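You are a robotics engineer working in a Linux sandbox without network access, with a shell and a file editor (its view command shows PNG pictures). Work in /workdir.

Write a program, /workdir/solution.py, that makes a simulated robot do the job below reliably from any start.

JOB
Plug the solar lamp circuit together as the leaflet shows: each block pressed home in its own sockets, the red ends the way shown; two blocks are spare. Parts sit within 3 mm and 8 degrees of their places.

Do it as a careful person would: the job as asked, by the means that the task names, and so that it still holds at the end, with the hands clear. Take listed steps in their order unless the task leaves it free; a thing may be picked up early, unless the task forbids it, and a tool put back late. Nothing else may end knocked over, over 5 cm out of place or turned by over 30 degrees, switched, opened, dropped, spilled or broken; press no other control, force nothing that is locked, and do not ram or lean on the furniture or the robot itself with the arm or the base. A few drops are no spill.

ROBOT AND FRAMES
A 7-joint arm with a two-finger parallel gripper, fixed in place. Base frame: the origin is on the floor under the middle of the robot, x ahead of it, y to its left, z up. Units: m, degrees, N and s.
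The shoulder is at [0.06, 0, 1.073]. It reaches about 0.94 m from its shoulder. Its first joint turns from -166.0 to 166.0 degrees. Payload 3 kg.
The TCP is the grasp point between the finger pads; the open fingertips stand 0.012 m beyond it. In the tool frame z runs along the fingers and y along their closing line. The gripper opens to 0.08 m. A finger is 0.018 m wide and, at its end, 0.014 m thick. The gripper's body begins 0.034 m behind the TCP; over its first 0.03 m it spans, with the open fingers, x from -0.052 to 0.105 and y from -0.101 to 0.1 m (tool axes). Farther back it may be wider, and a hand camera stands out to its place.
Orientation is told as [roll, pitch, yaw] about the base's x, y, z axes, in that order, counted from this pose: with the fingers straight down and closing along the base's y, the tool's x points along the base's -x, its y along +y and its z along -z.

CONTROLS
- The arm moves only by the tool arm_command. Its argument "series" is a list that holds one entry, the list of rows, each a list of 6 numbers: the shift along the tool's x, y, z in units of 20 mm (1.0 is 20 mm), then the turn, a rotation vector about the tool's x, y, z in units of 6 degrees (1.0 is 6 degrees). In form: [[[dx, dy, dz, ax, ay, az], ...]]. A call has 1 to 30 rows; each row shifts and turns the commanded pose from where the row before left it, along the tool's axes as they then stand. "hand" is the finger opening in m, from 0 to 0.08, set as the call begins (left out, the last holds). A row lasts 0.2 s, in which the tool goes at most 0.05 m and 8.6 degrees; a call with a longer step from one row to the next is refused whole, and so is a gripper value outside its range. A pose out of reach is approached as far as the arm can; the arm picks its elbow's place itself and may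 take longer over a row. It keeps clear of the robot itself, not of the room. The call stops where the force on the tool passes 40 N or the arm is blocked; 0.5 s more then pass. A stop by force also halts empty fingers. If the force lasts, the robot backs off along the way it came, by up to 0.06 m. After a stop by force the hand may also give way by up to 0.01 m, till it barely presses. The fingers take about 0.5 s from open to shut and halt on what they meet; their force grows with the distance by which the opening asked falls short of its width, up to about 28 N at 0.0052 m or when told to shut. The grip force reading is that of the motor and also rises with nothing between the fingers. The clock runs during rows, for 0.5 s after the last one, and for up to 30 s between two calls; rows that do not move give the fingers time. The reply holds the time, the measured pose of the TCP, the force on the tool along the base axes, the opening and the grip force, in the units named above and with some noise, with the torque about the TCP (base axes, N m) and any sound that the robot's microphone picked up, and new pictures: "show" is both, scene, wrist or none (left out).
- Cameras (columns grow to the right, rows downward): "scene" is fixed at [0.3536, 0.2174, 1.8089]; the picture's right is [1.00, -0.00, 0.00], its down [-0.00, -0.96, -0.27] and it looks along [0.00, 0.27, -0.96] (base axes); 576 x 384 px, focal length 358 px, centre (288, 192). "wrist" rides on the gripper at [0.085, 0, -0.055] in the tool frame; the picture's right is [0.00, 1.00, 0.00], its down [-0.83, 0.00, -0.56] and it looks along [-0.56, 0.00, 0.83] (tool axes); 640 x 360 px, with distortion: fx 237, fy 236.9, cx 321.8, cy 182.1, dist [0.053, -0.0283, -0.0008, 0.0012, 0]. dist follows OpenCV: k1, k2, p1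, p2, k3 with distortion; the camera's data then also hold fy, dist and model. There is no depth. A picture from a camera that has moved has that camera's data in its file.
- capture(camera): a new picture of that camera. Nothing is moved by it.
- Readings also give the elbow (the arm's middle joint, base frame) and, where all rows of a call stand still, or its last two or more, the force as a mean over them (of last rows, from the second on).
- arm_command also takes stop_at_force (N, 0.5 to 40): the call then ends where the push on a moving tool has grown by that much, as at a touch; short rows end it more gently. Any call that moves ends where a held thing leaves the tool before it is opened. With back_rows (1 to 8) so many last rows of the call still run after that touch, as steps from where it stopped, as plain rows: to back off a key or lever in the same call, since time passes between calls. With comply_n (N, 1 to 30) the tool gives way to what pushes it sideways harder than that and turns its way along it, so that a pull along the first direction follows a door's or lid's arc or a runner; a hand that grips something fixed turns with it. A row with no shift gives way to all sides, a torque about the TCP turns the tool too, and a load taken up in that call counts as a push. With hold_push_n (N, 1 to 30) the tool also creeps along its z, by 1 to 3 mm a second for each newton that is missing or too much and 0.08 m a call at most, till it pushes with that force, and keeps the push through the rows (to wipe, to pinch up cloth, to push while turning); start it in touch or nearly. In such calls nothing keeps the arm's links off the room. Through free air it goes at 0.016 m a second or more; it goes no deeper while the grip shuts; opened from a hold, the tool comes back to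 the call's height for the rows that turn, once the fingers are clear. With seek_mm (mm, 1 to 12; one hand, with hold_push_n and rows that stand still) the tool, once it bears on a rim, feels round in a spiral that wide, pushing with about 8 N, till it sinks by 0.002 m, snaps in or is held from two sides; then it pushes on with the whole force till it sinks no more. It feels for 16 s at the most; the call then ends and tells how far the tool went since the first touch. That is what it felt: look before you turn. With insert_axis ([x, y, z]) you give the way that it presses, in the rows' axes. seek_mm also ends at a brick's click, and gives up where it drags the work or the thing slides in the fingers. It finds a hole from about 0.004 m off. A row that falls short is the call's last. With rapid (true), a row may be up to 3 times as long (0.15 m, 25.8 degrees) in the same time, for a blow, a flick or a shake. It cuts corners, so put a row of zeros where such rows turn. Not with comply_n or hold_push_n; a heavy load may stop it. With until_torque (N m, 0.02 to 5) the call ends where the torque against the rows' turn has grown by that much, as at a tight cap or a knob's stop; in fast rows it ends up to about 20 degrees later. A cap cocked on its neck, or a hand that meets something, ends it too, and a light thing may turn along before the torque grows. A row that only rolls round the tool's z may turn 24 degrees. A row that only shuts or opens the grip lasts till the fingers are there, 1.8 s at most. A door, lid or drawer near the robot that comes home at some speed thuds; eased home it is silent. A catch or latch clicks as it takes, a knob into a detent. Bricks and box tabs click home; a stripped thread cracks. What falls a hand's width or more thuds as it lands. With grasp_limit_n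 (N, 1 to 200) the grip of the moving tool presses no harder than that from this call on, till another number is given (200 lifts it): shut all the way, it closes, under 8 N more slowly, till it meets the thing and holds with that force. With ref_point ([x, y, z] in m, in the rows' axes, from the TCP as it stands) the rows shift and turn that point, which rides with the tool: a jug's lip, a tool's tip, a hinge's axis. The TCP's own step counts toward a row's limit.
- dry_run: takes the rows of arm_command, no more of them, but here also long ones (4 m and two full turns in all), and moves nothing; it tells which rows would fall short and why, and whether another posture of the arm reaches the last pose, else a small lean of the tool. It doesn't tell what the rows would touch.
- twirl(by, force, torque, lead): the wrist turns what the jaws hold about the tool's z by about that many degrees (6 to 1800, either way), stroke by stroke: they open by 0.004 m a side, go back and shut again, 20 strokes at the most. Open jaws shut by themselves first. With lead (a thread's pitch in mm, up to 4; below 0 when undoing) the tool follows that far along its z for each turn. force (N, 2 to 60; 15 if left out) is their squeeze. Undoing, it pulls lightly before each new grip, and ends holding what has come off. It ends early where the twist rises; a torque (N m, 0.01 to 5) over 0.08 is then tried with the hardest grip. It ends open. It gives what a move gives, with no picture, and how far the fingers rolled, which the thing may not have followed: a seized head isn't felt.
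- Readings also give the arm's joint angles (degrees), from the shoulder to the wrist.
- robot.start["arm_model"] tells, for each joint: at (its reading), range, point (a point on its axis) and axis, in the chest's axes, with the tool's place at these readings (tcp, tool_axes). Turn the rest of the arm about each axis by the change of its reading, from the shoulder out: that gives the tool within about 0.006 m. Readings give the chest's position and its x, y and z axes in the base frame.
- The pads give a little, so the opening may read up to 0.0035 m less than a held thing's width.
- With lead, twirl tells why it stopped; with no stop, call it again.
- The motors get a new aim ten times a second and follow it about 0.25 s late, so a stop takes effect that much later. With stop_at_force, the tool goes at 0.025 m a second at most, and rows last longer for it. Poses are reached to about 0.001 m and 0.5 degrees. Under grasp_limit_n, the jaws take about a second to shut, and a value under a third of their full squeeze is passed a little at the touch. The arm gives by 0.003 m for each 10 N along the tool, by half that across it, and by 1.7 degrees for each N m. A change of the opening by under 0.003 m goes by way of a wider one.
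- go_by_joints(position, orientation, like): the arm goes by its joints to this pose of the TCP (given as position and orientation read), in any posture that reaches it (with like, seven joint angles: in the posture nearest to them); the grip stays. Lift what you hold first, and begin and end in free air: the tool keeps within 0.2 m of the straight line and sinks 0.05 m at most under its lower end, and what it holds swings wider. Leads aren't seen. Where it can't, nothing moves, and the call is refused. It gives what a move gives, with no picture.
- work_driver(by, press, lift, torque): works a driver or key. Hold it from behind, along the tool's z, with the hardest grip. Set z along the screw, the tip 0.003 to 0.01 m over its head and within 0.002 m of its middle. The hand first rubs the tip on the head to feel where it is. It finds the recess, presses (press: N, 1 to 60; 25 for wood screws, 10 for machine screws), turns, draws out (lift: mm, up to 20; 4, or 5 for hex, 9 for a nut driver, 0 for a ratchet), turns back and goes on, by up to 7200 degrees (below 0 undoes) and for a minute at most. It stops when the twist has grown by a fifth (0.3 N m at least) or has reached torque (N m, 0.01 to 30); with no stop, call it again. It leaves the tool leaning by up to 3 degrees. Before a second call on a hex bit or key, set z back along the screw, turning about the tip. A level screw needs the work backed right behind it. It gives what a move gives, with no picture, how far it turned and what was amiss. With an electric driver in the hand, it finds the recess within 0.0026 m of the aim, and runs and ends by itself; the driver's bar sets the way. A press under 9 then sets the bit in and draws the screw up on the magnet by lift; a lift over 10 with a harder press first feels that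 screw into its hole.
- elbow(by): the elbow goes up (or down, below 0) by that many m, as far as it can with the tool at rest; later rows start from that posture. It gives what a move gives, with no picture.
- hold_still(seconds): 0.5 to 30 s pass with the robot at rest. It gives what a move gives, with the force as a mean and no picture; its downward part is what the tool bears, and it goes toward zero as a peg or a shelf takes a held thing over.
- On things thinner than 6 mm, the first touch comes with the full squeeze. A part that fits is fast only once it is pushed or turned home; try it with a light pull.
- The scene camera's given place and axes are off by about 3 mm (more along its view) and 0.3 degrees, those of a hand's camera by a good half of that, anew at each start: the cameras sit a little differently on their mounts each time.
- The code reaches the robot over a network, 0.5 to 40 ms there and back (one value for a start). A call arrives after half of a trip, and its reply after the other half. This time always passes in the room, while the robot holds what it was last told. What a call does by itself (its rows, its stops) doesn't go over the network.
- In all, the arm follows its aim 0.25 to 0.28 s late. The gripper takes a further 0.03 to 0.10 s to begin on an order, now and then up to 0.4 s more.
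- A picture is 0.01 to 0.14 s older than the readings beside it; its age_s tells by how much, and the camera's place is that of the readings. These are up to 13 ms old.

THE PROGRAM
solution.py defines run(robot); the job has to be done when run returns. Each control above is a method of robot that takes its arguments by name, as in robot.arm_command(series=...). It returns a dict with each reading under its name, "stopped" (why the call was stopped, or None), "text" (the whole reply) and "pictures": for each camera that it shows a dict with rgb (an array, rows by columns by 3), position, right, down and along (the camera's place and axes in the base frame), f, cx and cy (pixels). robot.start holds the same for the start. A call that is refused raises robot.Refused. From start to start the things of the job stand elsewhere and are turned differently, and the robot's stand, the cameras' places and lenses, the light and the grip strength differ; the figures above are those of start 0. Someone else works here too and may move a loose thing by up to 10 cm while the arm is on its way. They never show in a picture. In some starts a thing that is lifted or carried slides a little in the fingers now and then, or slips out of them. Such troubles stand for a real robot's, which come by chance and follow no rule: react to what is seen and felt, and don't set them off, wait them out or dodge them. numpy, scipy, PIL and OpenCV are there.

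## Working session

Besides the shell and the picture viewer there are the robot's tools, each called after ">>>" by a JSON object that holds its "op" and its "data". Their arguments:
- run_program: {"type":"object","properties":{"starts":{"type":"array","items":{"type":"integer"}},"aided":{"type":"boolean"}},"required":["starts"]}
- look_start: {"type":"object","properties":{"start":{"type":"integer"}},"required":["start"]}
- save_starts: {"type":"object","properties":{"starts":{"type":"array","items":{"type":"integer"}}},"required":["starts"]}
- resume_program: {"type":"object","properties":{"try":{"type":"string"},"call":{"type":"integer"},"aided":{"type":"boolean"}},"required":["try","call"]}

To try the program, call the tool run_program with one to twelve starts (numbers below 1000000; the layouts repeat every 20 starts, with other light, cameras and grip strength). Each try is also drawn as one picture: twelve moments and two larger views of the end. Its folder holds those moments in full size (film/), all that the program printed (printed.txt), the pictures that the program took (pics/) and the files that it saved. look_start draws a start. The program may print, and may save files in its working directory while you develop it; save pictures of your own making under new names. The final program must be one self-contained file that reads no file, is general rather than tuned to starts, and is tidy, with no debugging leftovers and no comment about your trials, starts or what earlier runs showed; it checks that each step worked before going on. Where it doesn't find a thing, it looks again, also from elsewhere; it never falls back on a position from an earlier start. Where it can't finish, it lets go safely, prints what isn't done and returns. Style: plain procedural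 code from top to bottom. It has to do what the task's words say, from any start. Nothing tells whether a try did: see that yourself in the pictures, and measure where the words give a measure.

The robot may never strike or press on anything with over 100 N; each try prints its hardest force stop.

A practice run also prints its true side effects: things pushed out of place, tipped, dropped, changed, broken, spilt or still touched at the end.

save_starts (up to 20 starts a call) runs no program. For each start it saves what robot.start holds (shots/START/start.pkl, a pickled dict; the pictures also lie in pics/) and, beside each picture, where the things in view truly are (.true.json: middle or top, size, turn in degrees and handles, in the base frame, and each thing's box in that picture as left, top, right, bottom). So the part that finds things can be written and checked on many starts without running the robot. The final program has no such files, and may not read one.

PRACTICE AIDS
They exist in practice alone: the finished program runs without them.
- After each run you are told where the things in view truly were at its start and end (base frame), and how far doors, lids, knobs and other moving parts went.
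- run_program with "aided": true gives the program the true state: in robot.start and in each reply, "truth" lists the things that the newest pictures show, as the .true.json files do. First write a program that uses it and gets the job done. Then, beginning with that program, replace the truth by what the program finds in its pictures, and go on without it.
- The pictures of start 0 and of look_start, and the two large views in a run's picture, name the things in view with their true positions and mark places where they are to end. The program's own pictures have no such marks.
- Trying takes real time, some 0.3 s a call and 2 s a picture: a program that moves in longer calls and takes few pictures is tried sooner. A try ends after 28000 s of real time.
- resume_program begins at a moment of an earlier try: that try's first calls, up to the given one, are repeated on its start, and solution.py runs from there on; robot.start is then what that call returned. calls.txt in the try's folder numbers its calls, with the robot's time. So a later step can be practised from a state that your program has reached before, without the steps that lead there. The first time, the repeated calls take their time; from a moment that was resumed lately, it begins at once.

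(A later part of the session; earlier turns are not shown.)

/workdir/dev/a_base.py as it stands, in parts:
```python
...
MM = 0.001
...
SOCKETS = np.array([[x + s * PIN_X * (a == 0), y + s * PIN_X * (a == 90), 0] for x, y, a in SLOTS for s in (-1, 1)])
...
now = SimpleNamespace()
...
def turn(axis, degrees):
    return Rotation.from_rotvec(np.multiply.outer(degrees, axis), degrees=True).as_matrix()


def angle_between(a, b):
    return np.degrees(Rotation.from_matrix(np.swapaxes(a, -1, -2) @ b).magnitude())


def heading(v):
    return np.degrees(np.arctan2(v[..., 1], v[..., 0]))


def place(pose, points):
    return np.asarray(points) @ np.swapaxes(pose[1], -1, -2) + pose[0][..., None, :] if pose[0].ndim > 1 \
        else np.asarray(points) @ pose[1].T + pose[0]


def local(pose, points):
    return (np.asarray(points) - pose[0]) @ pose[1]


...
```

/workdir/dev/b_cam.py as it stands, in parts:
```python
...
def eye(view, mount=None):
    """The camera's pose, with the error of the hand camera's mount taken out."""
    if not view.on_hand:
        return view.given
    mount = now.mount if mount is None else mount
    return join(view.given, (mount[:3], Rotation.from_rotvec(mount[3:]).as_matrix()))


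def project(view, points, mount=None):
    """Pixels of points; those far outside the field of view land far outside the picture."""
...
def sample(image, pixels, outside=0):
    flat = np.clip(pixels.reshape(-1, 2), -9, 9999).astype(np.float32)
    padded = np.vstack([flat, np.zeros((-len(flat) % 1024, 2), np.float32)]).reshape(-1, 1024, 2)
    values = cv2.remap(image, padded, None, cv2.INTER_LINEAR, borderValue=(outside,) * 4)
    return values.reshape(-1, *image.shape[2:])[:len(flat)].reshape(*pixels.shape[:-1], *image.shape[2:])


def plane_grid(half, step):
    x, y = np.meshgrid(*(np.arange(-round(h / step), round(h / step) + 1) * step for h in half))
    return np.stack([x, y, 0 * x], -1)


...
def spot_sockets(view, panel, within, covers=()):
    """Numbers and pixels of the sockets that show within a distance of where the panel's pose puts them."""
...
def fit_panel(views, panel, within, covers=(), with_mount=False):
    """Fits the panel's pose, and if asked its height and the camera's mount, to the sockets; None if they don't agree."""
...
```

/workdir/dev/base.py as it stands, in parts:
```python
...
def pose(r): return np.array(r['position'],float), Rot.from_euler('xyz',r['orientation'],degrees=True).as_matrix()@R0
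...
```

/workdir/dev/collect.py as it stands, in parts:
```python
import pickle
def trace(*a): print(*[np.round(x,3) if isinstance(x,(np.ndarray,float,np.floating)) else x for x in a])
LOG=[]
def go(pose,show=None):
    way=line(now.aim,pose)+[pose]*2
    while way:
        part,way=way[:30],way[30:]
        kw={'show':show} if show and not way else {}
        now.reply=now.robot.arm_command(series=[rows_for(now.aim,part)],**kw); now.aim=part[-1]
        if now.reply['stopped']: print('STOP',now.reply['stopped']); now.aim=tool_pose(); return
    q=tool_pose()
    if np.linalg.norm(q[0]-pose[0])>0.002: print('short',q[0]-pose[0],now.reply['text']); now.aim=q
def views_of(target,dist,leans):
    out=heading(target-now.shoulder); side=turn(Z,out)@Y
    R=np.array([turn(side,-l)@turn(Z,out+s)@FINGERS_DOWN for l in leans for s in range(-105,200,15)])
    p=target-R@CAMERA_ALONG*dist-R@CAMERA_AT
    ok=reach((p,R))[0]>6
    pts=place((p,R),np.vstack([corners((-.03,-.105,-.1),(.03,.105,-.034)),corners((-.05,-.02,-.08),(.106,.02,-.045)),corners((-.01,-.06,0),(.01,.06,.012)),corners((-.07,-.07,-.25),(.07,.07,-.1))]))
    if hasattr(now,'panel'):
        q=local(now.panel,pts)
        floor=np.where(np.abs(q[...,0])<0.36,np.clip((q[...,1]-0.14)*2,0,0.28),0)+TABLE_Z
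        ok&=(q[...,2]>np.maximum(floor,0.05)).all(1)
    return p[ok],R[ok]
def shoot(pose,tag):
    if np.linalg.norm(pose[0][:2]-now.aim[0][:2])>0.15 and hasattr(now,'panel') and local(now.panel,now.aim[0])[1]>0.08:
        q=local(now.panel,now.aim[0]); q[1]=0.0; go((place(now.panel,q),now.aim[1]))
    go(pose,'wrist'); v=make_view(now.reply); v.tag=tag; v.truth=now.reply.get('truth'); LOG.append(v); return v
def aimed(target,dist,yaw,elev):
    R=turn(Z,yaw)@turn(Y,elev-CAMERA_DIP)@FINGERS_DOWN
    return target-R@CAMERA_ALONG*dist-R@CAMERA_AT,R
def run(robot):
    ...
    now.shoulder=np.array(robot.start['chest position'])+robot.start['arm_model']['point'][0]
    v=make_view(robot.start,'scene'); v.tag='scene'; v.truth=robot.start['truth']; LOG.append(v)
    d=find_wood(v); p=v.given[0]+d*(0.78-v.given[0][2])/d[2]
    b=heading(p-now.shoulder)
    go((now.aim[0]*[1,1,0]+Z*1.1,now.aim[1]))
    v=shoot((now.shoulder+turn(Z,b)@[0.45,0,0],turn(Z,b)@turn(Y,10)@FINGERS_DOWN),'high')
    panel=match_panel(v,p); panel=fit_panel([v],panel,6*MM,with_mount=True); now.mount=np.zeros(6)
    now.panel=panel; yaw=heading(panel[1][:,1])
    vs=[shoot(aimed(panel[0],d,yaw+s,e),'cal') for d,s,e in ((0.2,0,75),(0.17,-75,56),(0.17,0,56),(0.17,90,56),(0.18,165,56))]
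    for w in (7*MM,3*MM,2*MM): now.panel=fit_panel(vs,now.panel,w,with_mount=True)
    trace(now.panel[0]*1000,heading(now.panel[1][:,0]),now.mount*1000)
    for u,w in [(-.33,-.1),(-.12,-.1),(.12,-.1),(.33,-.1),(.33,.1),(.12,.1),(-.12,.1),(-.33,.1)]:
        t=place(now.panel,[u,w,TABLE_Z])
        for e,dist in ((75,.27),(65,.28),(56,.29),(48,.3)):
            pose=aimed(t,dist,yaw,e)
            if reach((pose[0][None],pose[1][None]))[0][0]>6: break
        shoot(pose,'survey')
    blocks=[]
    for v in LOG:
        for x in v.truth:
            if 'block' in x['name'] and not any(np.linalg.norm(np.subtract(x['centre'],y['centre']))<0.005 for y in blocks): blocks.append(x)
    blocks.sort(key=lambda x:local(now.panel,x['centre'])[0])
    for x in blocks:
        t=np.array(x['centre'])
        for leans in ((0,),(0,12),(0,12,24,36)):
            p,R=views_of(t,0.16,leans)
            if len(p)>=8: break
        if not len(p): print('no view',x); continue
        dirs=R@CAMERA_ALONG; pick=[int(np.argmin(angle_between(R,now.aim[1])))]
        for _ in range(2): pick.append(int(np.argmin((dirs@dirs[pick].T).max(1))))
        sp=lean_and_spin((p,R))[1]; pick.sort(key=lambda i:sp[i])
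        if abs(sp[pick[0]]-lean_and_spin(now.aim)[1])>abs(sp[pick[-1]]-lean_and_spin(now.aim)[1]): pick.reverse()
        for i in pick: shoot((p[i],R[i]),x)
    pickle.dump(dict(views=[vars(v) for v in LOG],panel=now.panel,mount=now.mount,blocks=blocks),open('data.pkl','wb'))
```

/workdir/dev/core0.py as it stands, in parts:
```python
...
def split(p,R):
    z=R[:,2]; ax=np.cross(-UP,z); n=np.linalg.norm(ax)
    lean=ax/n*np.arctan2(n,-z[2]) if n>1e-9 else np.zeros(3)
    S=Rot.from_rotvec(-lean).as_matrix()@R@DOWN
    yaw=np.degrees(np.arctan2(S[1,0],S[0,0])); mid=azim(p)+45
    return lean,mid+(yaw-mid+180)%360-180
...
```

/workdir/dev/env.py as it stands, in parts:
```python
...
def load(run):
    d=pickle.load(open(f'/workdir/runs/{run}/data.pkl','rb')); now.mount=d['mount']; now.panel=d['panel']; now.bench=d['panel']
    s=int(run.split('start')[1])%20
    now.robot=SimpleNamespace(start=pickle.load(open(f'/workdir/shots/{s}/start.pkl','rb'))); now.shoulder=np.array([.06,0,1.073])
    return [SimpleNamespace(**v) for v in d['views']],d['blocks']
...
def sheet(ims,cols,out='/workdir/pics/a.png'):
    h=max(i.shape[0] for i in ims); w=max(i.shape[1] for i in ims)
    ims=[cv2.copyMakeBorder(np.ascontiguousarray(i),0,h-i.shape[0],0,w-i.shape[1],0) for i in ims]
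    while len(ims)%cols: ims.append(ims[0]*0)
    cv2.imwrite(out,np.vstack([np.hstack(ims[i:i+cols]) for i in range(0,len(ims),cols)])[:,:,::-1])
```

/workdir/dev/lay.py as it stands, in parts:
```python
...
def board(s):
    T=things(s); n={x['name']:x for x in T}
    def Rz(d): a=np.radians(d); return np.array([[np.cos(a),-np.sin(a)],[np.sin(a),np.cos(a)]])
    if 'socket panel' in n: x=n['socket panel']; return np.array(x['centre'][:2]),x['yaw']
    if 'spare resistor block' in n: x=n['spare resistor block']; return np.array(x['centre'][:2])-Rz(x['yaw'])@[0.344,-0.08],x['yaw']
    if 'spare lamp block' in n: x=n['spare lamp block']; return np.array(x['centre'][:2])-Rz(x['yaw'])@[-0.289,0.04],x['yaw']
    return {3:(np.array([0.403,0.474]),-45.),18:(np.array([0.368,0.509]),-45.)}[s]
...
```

View /workdir/pics/a.png

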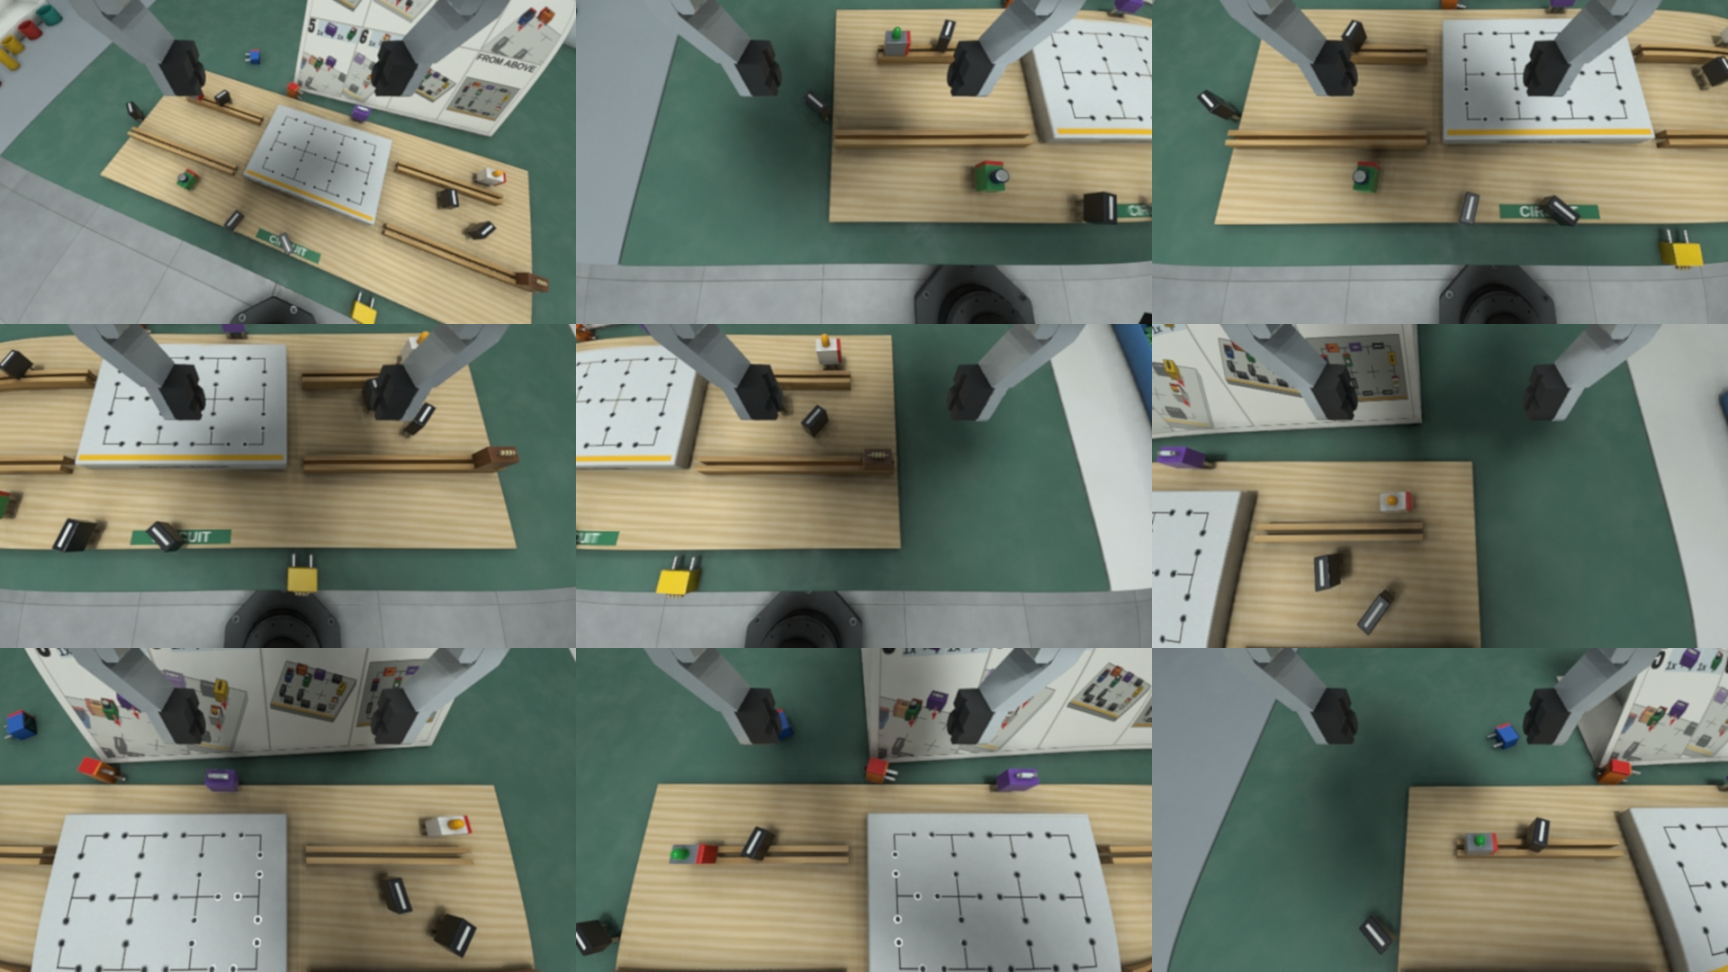

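View /workdir/pics/b.png

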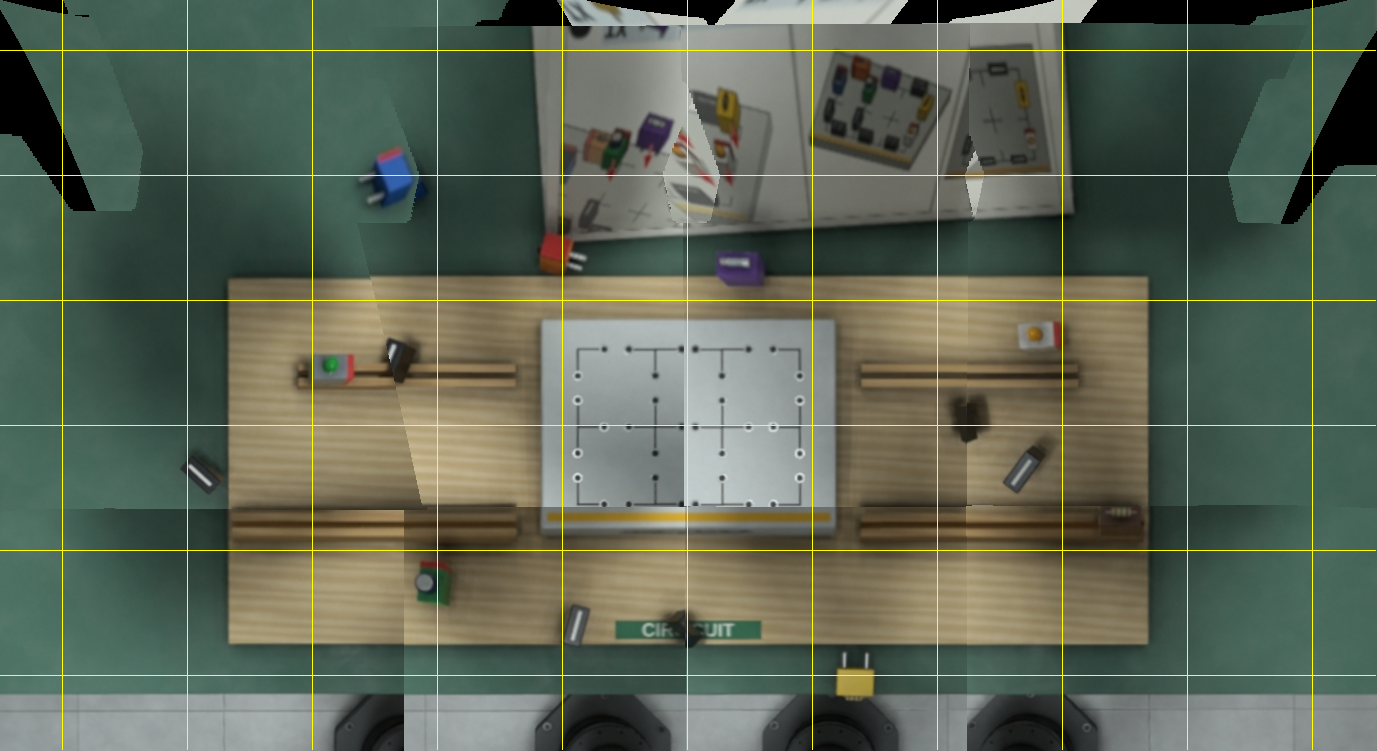

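```bash
cd /workdir; python3 - <<'EOF'
s=open('dev/collect.py').read()
s=s.replace("def trace(*a): print(*[np.round(x,3) if isinstance(x,(np.ndarray,float,np.floating)) else x for x in a])","OUT=open('log.txt','w')\ndef trace(*a): print(*[np.round(x,3) if isinstance(x,(np.ndarray,float,np.floating)) else x for x in a],file=OUT,flush=True)")
s=s.replace("""    if np.linalg.norm(q[0]-pose[0])>0.002: print('short',q[0]-pose[0],now.reply['text']); now.aim=q""","""    trace('err',(q[0]-pose[0])*1000,angle_between(q[1],pose[1]),now.reply['joint angles'])
    if np.linalg.norm(q[0]-pose[0])>0.005: trace('short',now.reply['text']); now.aim=q
    else: now.aim=(pose[0]+0.3*(q[0]-pose[0]),pose[1]@Rotation.from_rotvec(0.3*Rotation.from_matrix(pose[1].T@q[1]).as_rotvec()).as_matrix())""")
s=s.replace("""    go(pose,'wrist');""","""    if abs(now.reply['joint angles'][2])>25:
        now.reply=now.robot.elbow(by=0.2); trace('elbow',now.reply['text'].replace('\\n',' | '))
    go(pose,'wrist');""")
s=s.replace("np.maximum(floor,0.05)","np.maximum(floor,0.032)").replace("print('no view',x)","trace('no view',x)")
s=s.replace("""        for leans in ((0,),(0,12),(0,12,24,36)):
            p,R=views_of(t,0.16,leans)""","""        for dist,leans in ((.16,(0,)),(.16,(-12,0,12)),(.17,(-12,0,12,24,36)),(.19,(-12,0,12,24,36)),(.22,(-12,0,12,24,36))):
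            p,R=views_of(t,dist,leans)""")
s=s.replace("[(-.33,-.1),(-.12,-.1),(.12,-.1),(.33,-.1),(.33,.1),(.12,.1),(-.12,.1),(-.33,.1)]","[(-.33,-.11),(-.12,-.11),(.12,-.11),(.33,-.11),(.33,.12),(.12,.12),(-.12,.12),(-.33,.12)]")
s=s.replace("    blocks=[]\n","    shoot(aimed(place(now.panel,[0.12,0.22,0.04]),0.26,yaw,45),'leaf')\n    blocks=[]\n")
s=s.replace("((0.2,0,75),(0.17,-75,56),(0.17,0,56),(0.17,90,56),(0.18,165,56))","((0.2,0,75),(0.17,-60,56),(0.17,0,56),(0.17,75,56),(0.18,140,56))")
open('dev/collect.py','w').write(s)
EOF
cat dev/a_base.py dev/b_cam.py dev/collect.py > solution.py
```

```text
(no output)
```

>>> {"op": "run_program", "data": {"starts": [1,2,3,4,9,11], "aided": true}}

```text
start 1: the program ran to its end; ended at 196 s after 68 calls; force stops 0; side effects: none; picture: runs/008_start1/film.png
truly, at the start (base frame, m): solar block middle [0.016, 0.727, 0.769], turned -74.0 degrees; diode block middle [0.599, 0.548, 0.763], turned 34.0 degrees; capacitor block middle [0.177, 0.785, 0.782], turned 32.0 degrees; fuse block middle [0.303, 0.474, 0.78], turned 172.0 degrees; resistor block middle [0.185, 0.715, 0.78], turned -99.0 degrees; lamp block middle [0.377, 0.398, 0.783], turned 16.0 degrees; link block middle [0.293, 0.767, 0.777], turned -169.0 degrees; link block middle [0.691, 0.339, 0.777], turned 167.0 degrees; link block middle [0.079, 0.663, 0.777], turned -102.0 degrees; link block middle [0.692, 0.454, 0.765], turned -81.0 degrees; link block middle [0.182, 0.582, 0.777], turned 15.0 degrees; link block middle [0.696, 0.397, 0.777], turned 62.0 degrees; spare resistor block middle [0.59, 0.245, 0.782], turned -45.0 degrees
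truly, at the end (base frame, m): solar block middle [0.016, 0.727, 0.769], turned -74.0 degrees; diode block middle [0.599, 0.548, 0.763], turned 34.0 degrees; capacitor block middle [0.177, 0.785, 0.782], turned 32.0 degrees; fuse block middle [0.303, 0.474, 0.78], turned 172.0 degrees; resistor block middle [0.185, 0.715, 0.78], turned -99.0 degrees; lamp block middle [0.377, 0.398, 0.783], turned 16.0 degrees; link block middle [0.293, 0.767, 0.777], turned -169.0 degrees; link block middle [0.691, 0.339, 0.777], turned 167.0 degrees; link block middle [0.079, 0.663, 0.777], turned -102.0 degrees; link block middle [0.692, 0.454, 0.765], turned -81.0 degrees; link block middle [0.182, 0.582, 0.777], turned 15.0 degrees; link block middle [0.696, 0.397, 0.777], turned 62.0 degrees; spare resistor block middle [0.59, 0.245, 0.782], turned -45.0 degrees; circuit leaflet middle [0.691, 0.664, 0.883], turned -40.0 degrees; socket panel middle [0.403, 0.544, 0.77], turned -45.0 degrees; circuit work board middle [0.385, 0.527, 0.762], turned -45.0 degrees

start 2: the program ran to its end; ended at 187 s after 65 calls; force stops 0; side effects: none; picture: runs/008_start2/film.png
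truly, at the start (base frame, m): solar block middle [0.267, 0.818, 0.778], turned -172.0 degrees; diode block middle [0.291, 0.429, 0.78], turned -111.0 degrees; capacitor block middle [0.101, 0.817, 0.773], turned -71.0 degrees; fuse block middle [0.721, 0.326, 0.771], turned -154.0 degrees; resistor block middle [0.117, 0.729, 0.782], turned 76.0 degrees; lamp block middle [0.648, 0.516, 0.759], turned 106.0 degrees; link block middle [0.04, 0.732, 0.768], turned 82.0 degrees; link block middle [0.529, 0.238, 0.777], turned 28.0 degrees; link block middle [0.353, 0.387, 0.777], turned 103.0 degrees; link block middle [0.591, 0.148, 0.757], turned 4.0 degrees; link block middle [0.39, 0.761, 0.757], turned 67.0 degrees; link block middle [0.461, 0.272, 0.777], turned -27.0 degrees; circuit work board middle [0.385, 0.527, 0.762], turned -45.0 degrees; socket panel middle [0.403, 0.544, 0.77], turned -45.0 degrees
truly, at the end (base frame, m): solar block middle [0.267, 0.818, 0.778], turned -172.0 degrees; diode block middle [0.291, 0.429, 0.78], turned -111.0 degrees; capacitor block middle [0.101, 0.817, 0.773], turned -71.0 degrees; fuse block middle [0.721, 0.326, 0.771], turned -154.0 degrees; resistor block middle [0.117, 0.729, 0.782], turned 76.0 degrees; lamp block middle [0.648, 0.516, 0.759], turned 106.0 degrees; link block middle [0.04, 0.732, 0.768], turned 82.0 degrees; link block middle [0.529, 0.238, 0.777], turned 28.0 degrees; link block middle [0.353, 0.387, 0.777], turned 103.0 degrees; link block middle [0.591, 0.148, 0.757], turned 4.0 degrees; link block middle [0.39, 0.761, 0.757], turned 67.0 degrees; link block middle [0.461, 0.272, 0.777], turned -27.0 degrees; spare resistor block middle [0.59, 0.245, 0.782], turned -45.0 degrees; yellow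 t-shirt middle [0.936, -0.086, 0.786]; circuit work board middle [0.385, 0.527, 0.762], turned -45.0 degrees; socket panel middle [0.403, 0.544, 0.77], turned -45.0 degrees

start 3: the program ran to its end; ended at 198 s after 71 calls; force stops 0; side effects: none; picture: runs/008_start3/film.png
truly, at the start (base frame, m): solar block middle [0.206, 0.486, 0.778], turned 71.0 degrees; diode block middle [0.289, 0.345, 0.78], turned 139.0 degrees; capacitor block middle [0.105, 0.571, 0.782], turned -153.0 degrees; fuse block middle [0.494, 0.216, 0.78], turned -154.0 degrees; resistor block middle [0.211, 0.663, 0.78], turned 23.0 degrees; lamp block middle [0.723, 0.313, 0.783], turned -10.0 degrees; link block middle [0.029, 0.718, 0.757], turned 89.0 degrees; link block middle [0.521, 0.375, 0.777], turned -100.0 degrees; link block middle [0.064, 0.721, 0.757], turned 146.0 degrees; link block middle [0.482, 0.342, 0.777], turned 172.0 degrees; link block middle [0.025, 0.617, 0.777], turned -128.0 degrees; link block middle [0.591, 0.221, 0.777], turned -67.0 degrees
truly, at the end (base frame, m): solar block middle [0.206, 0.486, 0.778], turned 71.0 degrees; diode block middle [0.289, 0.345, 0.78], turned 139.0 degrees; capacitor block middle [0.105, 0.571, 0.782], turned -153.0 degrees; fuse block middle [0.494, 0.216, 0.78], turned -154.0 degrees; resistor block middle [0.211, 0.663, 0.78], turned 23.0 degrees; lamp block middle [0.723, 0.313, 0.783], turned -10.0 degrees; link block middle [0.029, 0.718, 0.757], turned 89.0 degrees; link block middle [0.521, 0.375, 0.777], turned -100.0 degrees; link block middle [0.064, 0.721, 0.757], turned 146.0 degrees; link block middle [0.482, 0.342, 0.777], turned 172.0 degrees; link block middle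 [0.025, 0.617, 0.777], turned -128.0 degrees; link block middle [0.591, 0.221, 0.777], turned -67.0 degrees; spare resistor block middle [0.59, 0.174, 0.782], turned -45.0 degrees; circuit work board middle [0.385, 0.456, 0.762], turned -45.0 degrees; socket panel middle [0.403, 0.474, 0.77], turned -45.0 degrees

start 4: the program ran to its end; ended at 202 s after 73 calls; force stops 0; side effects: none; picture: runs/008_start4/film.png
truly, at the start (base frame, m): solar block middle [0.134, 0.67, 0.778], turned 174.0 degrees; diode block middle [0.427, 0.397, 0.768], turned 54.0 degrees; capacitor block middle [-0.016, 0.614, 0.782], turned -135.0 degrees; fuse block middle [0.518, 0.294, 0.78], turned -92.0 degrees; resistor block middle [-0.053, 0.801, 0.765], turned -50.0 degrees; lamp block middle [0.427, 0.499, 0.783], turned 165.0 degrees; link block middle [0.117, 0.508, 0.777], turned 174.0 degrees; link block middle [0.287, 0.334, 0.777], turned 106.0 degrees; link block middle [0.038, 0.593, 0.777], turned 15.0 degrees; link block middle [0.545, 0.518, 0.757], turned -13.0 degrees; link block middle [0.087, 0.541, 0.777], turned -92.0 degrees; link block middle [0.382, 0.214, 0.777], turned 48.0 degrees; circuit work board middle [0.244, 0.527, 0.762], turned -45.0 degrees; socket panel middle [0.262, 0.544, 0.77], turned -45.0 degrees; spare lamp block middle [0.086, 0.777, 0.785], turned -45.0 degrees
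truly, at the end (base frame, m): solar block middle [0.134, 0.67, 0.778], turned 174.0 degrees; diode block middle [0.427, 0.397, 0.768], turned 54.0 degrees; capacitor block middle [-0.016, 0.614, 0.782], turned -135.0 degrees; fuse block middle [0.518, 0.294, 0.78], turned -92.0 degrees; resistor block middle [-0.053, 0.801, 0.765], turned -50.0 degrees; lamp block middle [0.427, 0.499, 0.783], turned 165.0 degrees; link block middle [0.117, 0.508, 0.777], turned 174.0 degrees; link block middle [0.287, 0.334, 0.777], turned 106.0 degrees; link block middle [0.038, 0.593, 0.777], turned 15.0 degrees; link block middle [0.545, 0.518, 0.757], turned -13.0 degrees; link block middle [0.087, 0.541, 0.777], turned -92.0 degrees; link block middle [0.382, 0.214, 0.777], turned 48.0 degrees; spare resistor block middle [0.448, 0.245, 0.782], turned -45.0 degrees; socket panel middle [0.262, 0.544, 0.77], turned -45.0 degrees; circuit work board middle [0.244, 0.527, 0.762], turned -45.0 degrees; circuit leaflet middle [0.527, 0.705, 0.883], turned -43.0 degrees

start 9: the program ran to its end; ended at 202 s after 68 calls; force stops 0; side effects: none; picture: runs/008_start9/film.png
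truly, at the start (base frame, m): solar block middle [-0.001, 0.767, 0.769], turned 40.0 degrees; diode block middle [0.555, 0.463, 0.781], turned -136.0 degrees; capacitor block middle [0.215, 0.834, 0.782], turned 129.0 degrees; fuse block middle [0.238, 0.511, 0.78], turned -108.0 degrees; resistor block middle [0.151, 0.605, 0.78], turned -77.0 degrees; lamp block middle [0.534, 0.528, 0.783], turned -144.0 degrees; link block middle [0.495, 0.742, 0.768], turned 130.0 degrees; link block middle [0.427, 0.307, 0.777], turned 27.0 degrees; link block middle [0.194, 0.694, 0.777], turned 67.0 degrees; link block middle [0.487, 0.361, 0.779], turned -129.0 degrees; link block middle [0.275, 0.781, 0.777], turned -40.0 degrees; link block middle [0.373, 0.352, 0.777], turned 122.0 degrees; socket panel middle [0.368, 0.58, 0.77], turned -45.0 degrees; circuit work board middle [0.35, 0.562, 0.762], turned -45.0 degrees; spare resistor block middle [0.554, 0.28, 0.782], turned -45.0 degrees
truly, at the end (base frame, m): solar block middle [-0.001, 0.767, 0.769], turned 40.0 degrees; diode block middle [0.555, 0.463, 0.781], turned -136.0 degrees; capacitor block middle [0.215, 0.834, 0.782], turned 129.0 degrees; fuse block middle [0.238, 0.511, 0.78], turned -108.0 degrees; resistor block middle [0.151, 0.605, 0.78], turned -77.0 degrees; lamp block middle [0.534, 0.528, 0.783], turned -144.0 degrees; link block middle [0.495, 0.742, 0.768], turned 130.0 degrees; link block middle [0.427, 0.307, 0.777], turned 27.0 degrees; link block middle [0.194, 0.694, 0.777], turned 67.0 degrees; link block middle [0.487, 0.361, 0.779], turned -129.0 degrees; link block middle [0.275, 0.781, 0.777], turned -40.0 degrees; link block middle [0.373, 0.352, 0.777], turned 122.0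 degrees; spare resistor block middle [0.554, 0.28, 0.782], turned -45.0 degrees; circuit work board middle [0.35, 0.562, 0.762], turned -45.0 degrees; socket panel middle [0.368, 0.58, 0.77], turned -45.0 degrees

start 11: the program ran to its end; ended at 192 s after 77 calls; force stops 0; side effects: none; picture: runs/008_start11/film.png
truly, at the start (base frame, m): solar block middle [0.482, 0.641, 0.769], turned 129.0 degrees; diode block middle [0.483, 0.35, 0.78], turned 151.0 degrees; capacitor block middle [0.353, 0.31, 0.782], turned -117.0 degrees; fuse block middle [0.402, -0.015, 0.78], turned -114.0 degrees; resistor block middle [0.395, 0.467, 0.78], turned 174.0 degrees; lamp block middle [0.37, 0.054, 0.783], turned 135.0 degrees; link block middle [0.627, 0.155, 0.777], turned 83.0 degrees; link block middle [0.42, 0.033, 0.777], turned 103.0 degrees; link block middle [0.447, 0.6, 0.768], turned -149.0 degrees; link block middle [0.601, -0.05, 0.766], turned 48.0 degrees; link block middle [0.66, 0.362, 0.768], turned 162.0 degrees; link block middle [0.582, -0.131, 0.777], turned -147.0 degrees; socket panel middle [0.52, 0.2, 0.77], turned -90.0 degrees; circuit work board middle [0.495, 0.2, 0.762], turned -90.0 degrees; spare resistor block middle [0.44, -0.144, 0.782], turned -90.0 degrees
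truly, at the end (base frame, m): solar block middle [0.482, 0.641, 0.769], turned 129.0 degrees; diode block middle [0.483, 0.35, 0.78], turned 151.0 degrees; capacitor block middle [0.353, 0.31, 0.782], turned -117.0 degrees; fuse block middle [0.402, -0.015, 0.78], turned -114.0 degrees; resistor block middle [0.395, 0.467, 0.78], turned 174.0 degrees; lamp block middle [0.37, 0.054, 0.783], turned 135.0 degrees; link block middle [0.627, 0.155, 0.777], turned 83.0 degrees; link block middle [0.42, 0.033, 0.777], turned 103.0 degrees; link block middle [0.447, 0.6, 0.768], turned -149.0 degrees; link block middle [0.601, -0.05, 0.766], turned 48.0 degrees; link block middle [0.66, 0.362, 0.768], turned 162.0 degrees; link block middle [0.582, -0.131, 0.777], turned -147.0 degrees; spare resistor block middle [0.44, -0.144, 0.782], turned -90.0 degrees; circuit work board middle [0.495, 0.2, 0.762], turned -90.0 degrees; socket panel middle [0.52, 0.2, 0.77], turned -90.0 degrees; circuit leaflet middle [0.792, 0.092, 0.883], turned -95.0 degrees
```

```bash
cd /workdir; ls runs | tr '\n' ' '; grep -h -m2 elbow runs/008_start1/log.txt | cut -c1-400; grep -c -E "^short|no view" runs/008*/log.txt; grep -h "^\[" runs/008*/log.txt; tail -22 runs/008_start1/log.txt | cut -c1-100
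```

```text
002_start1 003_start5 004_start0 005_start5 006_start5 007_start5 007_start6 008_start1 008_start11 008_start2 008_start3 008_start4 008_start9 elbow clock: 20.5 | position: [0.4102, 0.5333, 0.8698] | orientation: [0.0, 0.2, 120.0] | contact_force: [0.0, 0.2, -0.2] | moment: [-0.01, -0.02, 0.02] | gripper_width: 0.0802 | gripper_force: 0.1 | joint angles: [44.5, 30.9, 13.1, 107.2, -10.1, 43.0, -56.7] | elbow: [0.213, 0.1777, 1.303] | out of reach, approached as far as the arm can: row 1 | chest position: [0.0, 0.0001, 1.0729] | chest axes
elbow clock: 25.1 | position: [0.4207, 0.5433, 0.8784] | orientation: [-0.1, 0.2, -175.0] | contact_force: [-0.5, -0.6, 1.1] | moment: [0.02, -0.01, 0.02] | gripper_width: 0.0802 | gripper_force: 0.1 | joint angles: [44.6, 32.0, 12.9, 103.9, -9.7, 44.9, -122.5] | elbow: [0.2145, 0.1771, 1.2964] | out of reach, approached as far as the arm can: row 1 | chest position: [0.0, 0.0001, 1.0729] | chest 
runs/008_start1/log.txt:0
runs/008_start11/log.txt:0
runs/008_start2/log.txt:0
runs/008_start3/log.txt:0
runs/008_start4/log.txt:0
runs/008_start9/log.txt:3
[403.96  544.785 780.515] -44.38 [ 1.081 -0.295  4.054 -0.18   7.985 -9.339]
[519.518 199.811 780.907] -89.834 [-0.091 -0.732 -0.017 -1.278  4.289  0.943]
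[402.049 545.204 780.953] -44.938 [-0.205  0.799  0.711  1.395  1.071  0.016]
[401.987 474.456 780.221] -45.164 [ 0.087 -0.681  4.285 -3.417  0.172  0.432]
[262.404 543.792 780.967] -44.659 [ 0.243 -1.309 -0.516 -6.256  4.313 -6.946]
[369.009 579.511 780.177] -45.029 [ 1.061  0.311  3.979 -3.645  0.465  2.03 ]
elbow clock: 134.1 | position: [0.3001, 0.477, 0.8573] | orientation: [0.0, 0.1, -42.3] | contact_fo
err [ 0.286 -0.816 -1.   ] 0.293 [67.9, 14.9, -15.3, 135.9, 8.0, 29.9, 85.0]
err [ 0.314  0.516 -0.1  ] 0.148 [39.6, 14.6, 10.8, 135.7, -5.6, 30.0, -86.6]
err [0.284 0.114 0.4  ] 0.152 [26.5, 16.4, 23.9, 134.4, -12.8, 31.3, -170.8]
err [-1.315 -0.554  2.22 ] 0.204 [36.1, 48.1, 11.2, 85.2, -13.1, 35.9, -143.0]
err [ 0.393  1.058 -0.397] 0.16 [52.2, 47.3, -8.3, 86.9, 10.1, 34.3, -51.0]
err [ 0.186  0.597 -0.537] 0.077 [63.8, 49.6, -21.9, 86.3, 26.2, 36.8, 15.6]
err [ 1.716  0.437 -0.137] 0.335 [53.5, 51.2, -22.4, 82.9, 26.7, 38.8, 0.8]
err [ 0.048 -0.127 -1.005] 0.221 [41.1, 48.7, -7.0, 84.0, 8.7, 35.7, -65.3]
err [ 0.126 -0.763 -0.781] 0.303 [26.5, 50.2, 11.4, 81.5, -13.6, 37.5, -157.5]
err [-0.529 -1.712  0.9  ] 0.323 [23.6, 52.1, 11.8, 71.9, -11.0, 56.8, -160.2]
err [-1.071  0.312  0.2  ] 0.156 [46.0, 51.7, -19.6, 74.7, 18.5, 56.8, 6.2]
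err [0.412 1.071 0.2  ] 0.291 [54.6, 57.4, -33.7, 70.5, 32.0, 61.4, 91.1]
err [-0.582 -0.171  0.14 ] 0.153 [63.9, 41.4, -37.7, 102.0, 32.7, 48.2, 83.7]
elbow clock: 177.7 | position: [0.6239, 0.3296, 0.8556] | orientation: [-0.1, -0.2, -73.1] | contact
err [-0.176  1.431 -1.   ] 0.1 [51.6, 27.0, -26.3, 119.2, 19.4, 37.8, 92.5]
elbow clock: 180.3 | position: [0.589, 0.2509, 0.8582] | orientation: [0.0, 0.1, -80.2] | contact_fo
err [ 0.369 -0.776 -0.3  ] 0.332 [21.4, 23.4, 3.5, 121.2, -2.5, 35.5, 17.1]
err [-0.524 -0.131 -0.3  ] 0.332 [5.0, 25.1, 19.3, 120.4, -13.7, 36.3, -66.1]
err [-0.408 -0.289 -1.7  ] 0.154 [13.4, 45.9, 18.2, 85.3, -16.4, 51.6, -66.6]
err [ 0.011  0.508 -0.9  ] 0.232 [26.5, 43.6, 2.2, 86.6, -1.7, 49.9, 15.9]
err [-0.792  0.689 -0.2  ] 0.279 [39.6, 45.5, -13.9, 84.6, 12.7, 51.5, 98.3]
```

```bash
cd /workdir; python3 -c "
exec(open('dev/env.py').read())
sys.path.insert(0,'dev'); import lay
tr=trace; trace=lambda *a:None
ims=[]
for r in sorted(glob.glob('runs/00[78]*')):
    r=r[5:]; V,B=load(r); c,y=lay.board(int(r.split('start')[1]))
    for sel in (lambda v:v.tag in('cal','survey','high'),lambda v:v.on_hand):
        vs=[v for v in V if sel(v)]
        for w in (4*MM,2*MM): p=fit_panel(vs,now.panel,w,with_mount=True)
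        res=[]
        for v in vs:
            n,px=spot_sockets(v,p,2.5*MM)
            if len(n)>8: res.append(np.linalg.norm(np.median(project(v,place(p,SOCKETS[n]))-px,0)))
        print(r,((p[0]-[*c,.781])*1000).round(1),(heading(p[1][:,0])-y).round(2),(now.mount*1000).round(1),np.round(np.percentile(res,[50,90,100]),2))
    ims+=[v.rgb[::-1,::-1][20:260,100:620] for v in V if v.tag=='leaf']
sheet(ims,3)
"
```

```text
007_start5 [-0.3  0.7 -0.5] 0.0 [ 0.9 -1.   1.7  0.4  2.9 -1.8] [0.14 0.32 0.38]
007_start5 [-0.2  0.8 -0.2] 0.02 [ 0.9 -0.9  1.4  0.5  2.9 -1.9] [0.18 0.37 0.42]
007_start6 [ 1.8  0.5 -0.3] -0.0 [-0.3  0.3  1.2  0.8  0.2  4.6] [0.16 0.25 0.38]
007_start6 [ 1.8  0.5 -0.4] 0.01 [-0.2  0.2  1.3  0.5 -0.2  4.5] [0.27 0.53 0.88]
008_start1 [ 0.7 -0.  -0.1] 0.01 [1.9 0.2 3.8 1.4 3.4 0.2] [0.15 0.24 0.4 ]
008_start1 [ 0.7 -0.  -0.2] -0.0 [1.9 0.  4.  0.8 2.9 0.3] [0.25 0.64 1.3 ]
008_start11 [-0.4 -0.2 -0.1] 0.0 [ 0.5 -0.7  0.1 -1.   1.1  3.1] [0.16 0.4  0.44]
008_start11 [-0.5 -0.2  0.1] 0.01 [ 0.5 -0.7 -0.1 -1.   1.4  3. ] [0.31 0.44 1.04]
008_start2 [-0.9  1.2  0. ] 0.0 [-0.1  0.9  0.7  1.7  0.6  0.9] [0.17 0.36 0.44]
008_start2 [-0.9  1.2 -0.1] -0.0 [-0.1  0.9  0.9  2.   0.2  0.8] [0.24 0.42 0.53]
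008_start3 [-1.   0.5 -0.2] -0.04 [ 0.1 -0.5  4.  -4.1  0.  -1.6] [0.14 0.25 0.3 ]
008_start3 [-1.   0.5  0.1] -0.03 [ 0.1 -0.4  3.6 -4.1  0.  -1.7] [0.22 0.94 1.3 ]
008_start4 [ 0.4 -0.2  0.1] -0.0 [ 0.8 -1.  -0.6 -4.8  1.1 -1.6] [0.19 0.21 0.24]
008_start4 [ 0.4 -0.1 -0.1] -0.0 [ 0.8 -1.2 -0.4 -5.3  1.1 -1.7] [0.22 0.48 0.57]
008_start9 [ 1.  -0.5 -0.4] -0.02 [ 1.2  0.8  3.8 -2.   0.   1.8] [0.18 0.36 0.42]
008_start9 [ 1.  -0.6 -0.2] 0.0 [ 1.1  0.9  3.5 -1.9  0.1  1.6] [0.27 0.58 1.42]
```

View /workdir/pics/a.png

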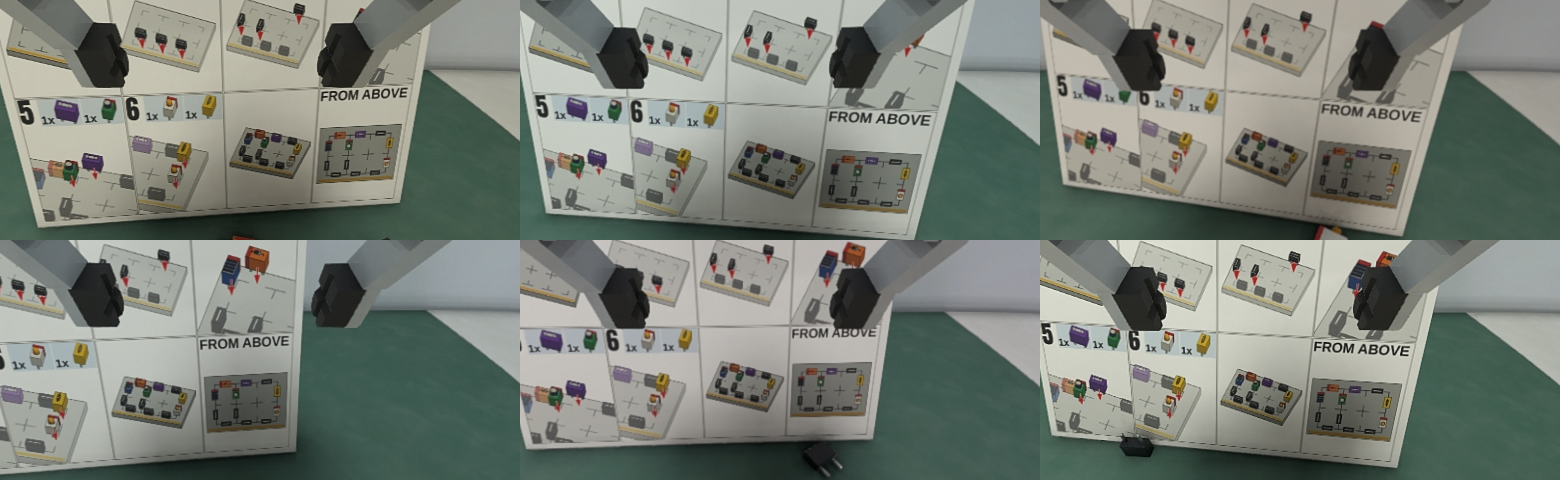

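```bash
cd /workdir; cat >> dev/env.py <<'EOF'
sys.path.insert(0,'/workdir/dev'); import lay
_load=load
def load(run):
    global trace
    V,B=_load(run); f=f'/workdir/runs/{run}/cal.pkl'
    if not os.path.exists(f):
        t=trace; trace=lambda *a:None
        vs=[v for v in V if v.tag in('cal','survey','high')]
        for w in (4*MM,2*MM): now.panel=fit_panel(vs,now.panel,w,with_mount=True)
        pickle.dump((now.panel,now.mount),open(f,'wb')); trace=t
    now.panel,now.mount=pickle.load(open(f,'rb')); now.bench=now.panel
    c,y=lay.board(int(run.split('start')[1])%20); now.bias=now.panel[0]-[*c,.781]
    for b in B: b['kind']=b['name'][:-6]; b['at']=np.array(b['centre'])+now.bias
    return V,B
def runs(): return [r.split('/')[-2] for r in sorted(glob.glob('/workdir/runs/0[01]*/data.pkl'))]
def upright(b): return np.array([*b['at'][:2],b['foot_top_z'][0]+0.025+now.bias[2]]),turn(Z,b['yaw'])
def same(v,b): return isinstance(v.tag,dict) and v.tag['centre']==b['centre']
EOF
python3 -c "
exec(open('dev/env.py').read())
top={};side={}
for r in runs():
    V,B=load(r)
    for b in B:
        if b['tilt']: continue
        P=upright(b)
        for v in V:
            if not same(v,b): continue
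            g=plane_grid((.02,.0125),.0002)*[1,-1,1]+[0,0,.011]
            top.setdefault(b['kind'],[]).append(sample(v.rgb,project(v,place(P,g))))
            e=local(P,eye(v)[0])
            if abs(e[1])>2.5*abs(e[0]):
                g=plane_grid((.02,.03),.0002)[...,[0,2,1]]*[1,1,-1]
                side.setdefault(b['kind'],[]).append(sample(v.rgb,project(v,place(P,g+[0,np.sign(e[1])*b['size'][1]/2,0]))))
ims=[]
for k in top:
    im=np.clip(np.vstack([np.median(top[k],0),np.median(side.get(k,[np.zeros((301,201,3))]),0)])*1.6,0,255).astype(np.uint8)
    for x in range(0,201,25): im[:6,x]=255; im[120:132,x]=255
    for z in (-11,0,11): im[int(127+150-z*5),:8]=255
    ims.append(im)
sheet(ims,9); print(list(top))
"
```

```text
['link', 'spare lamp', 'capacitor', 'fuse', 'lamp', 'spare resistor', 'solar', 'resistor', 'diode']
```

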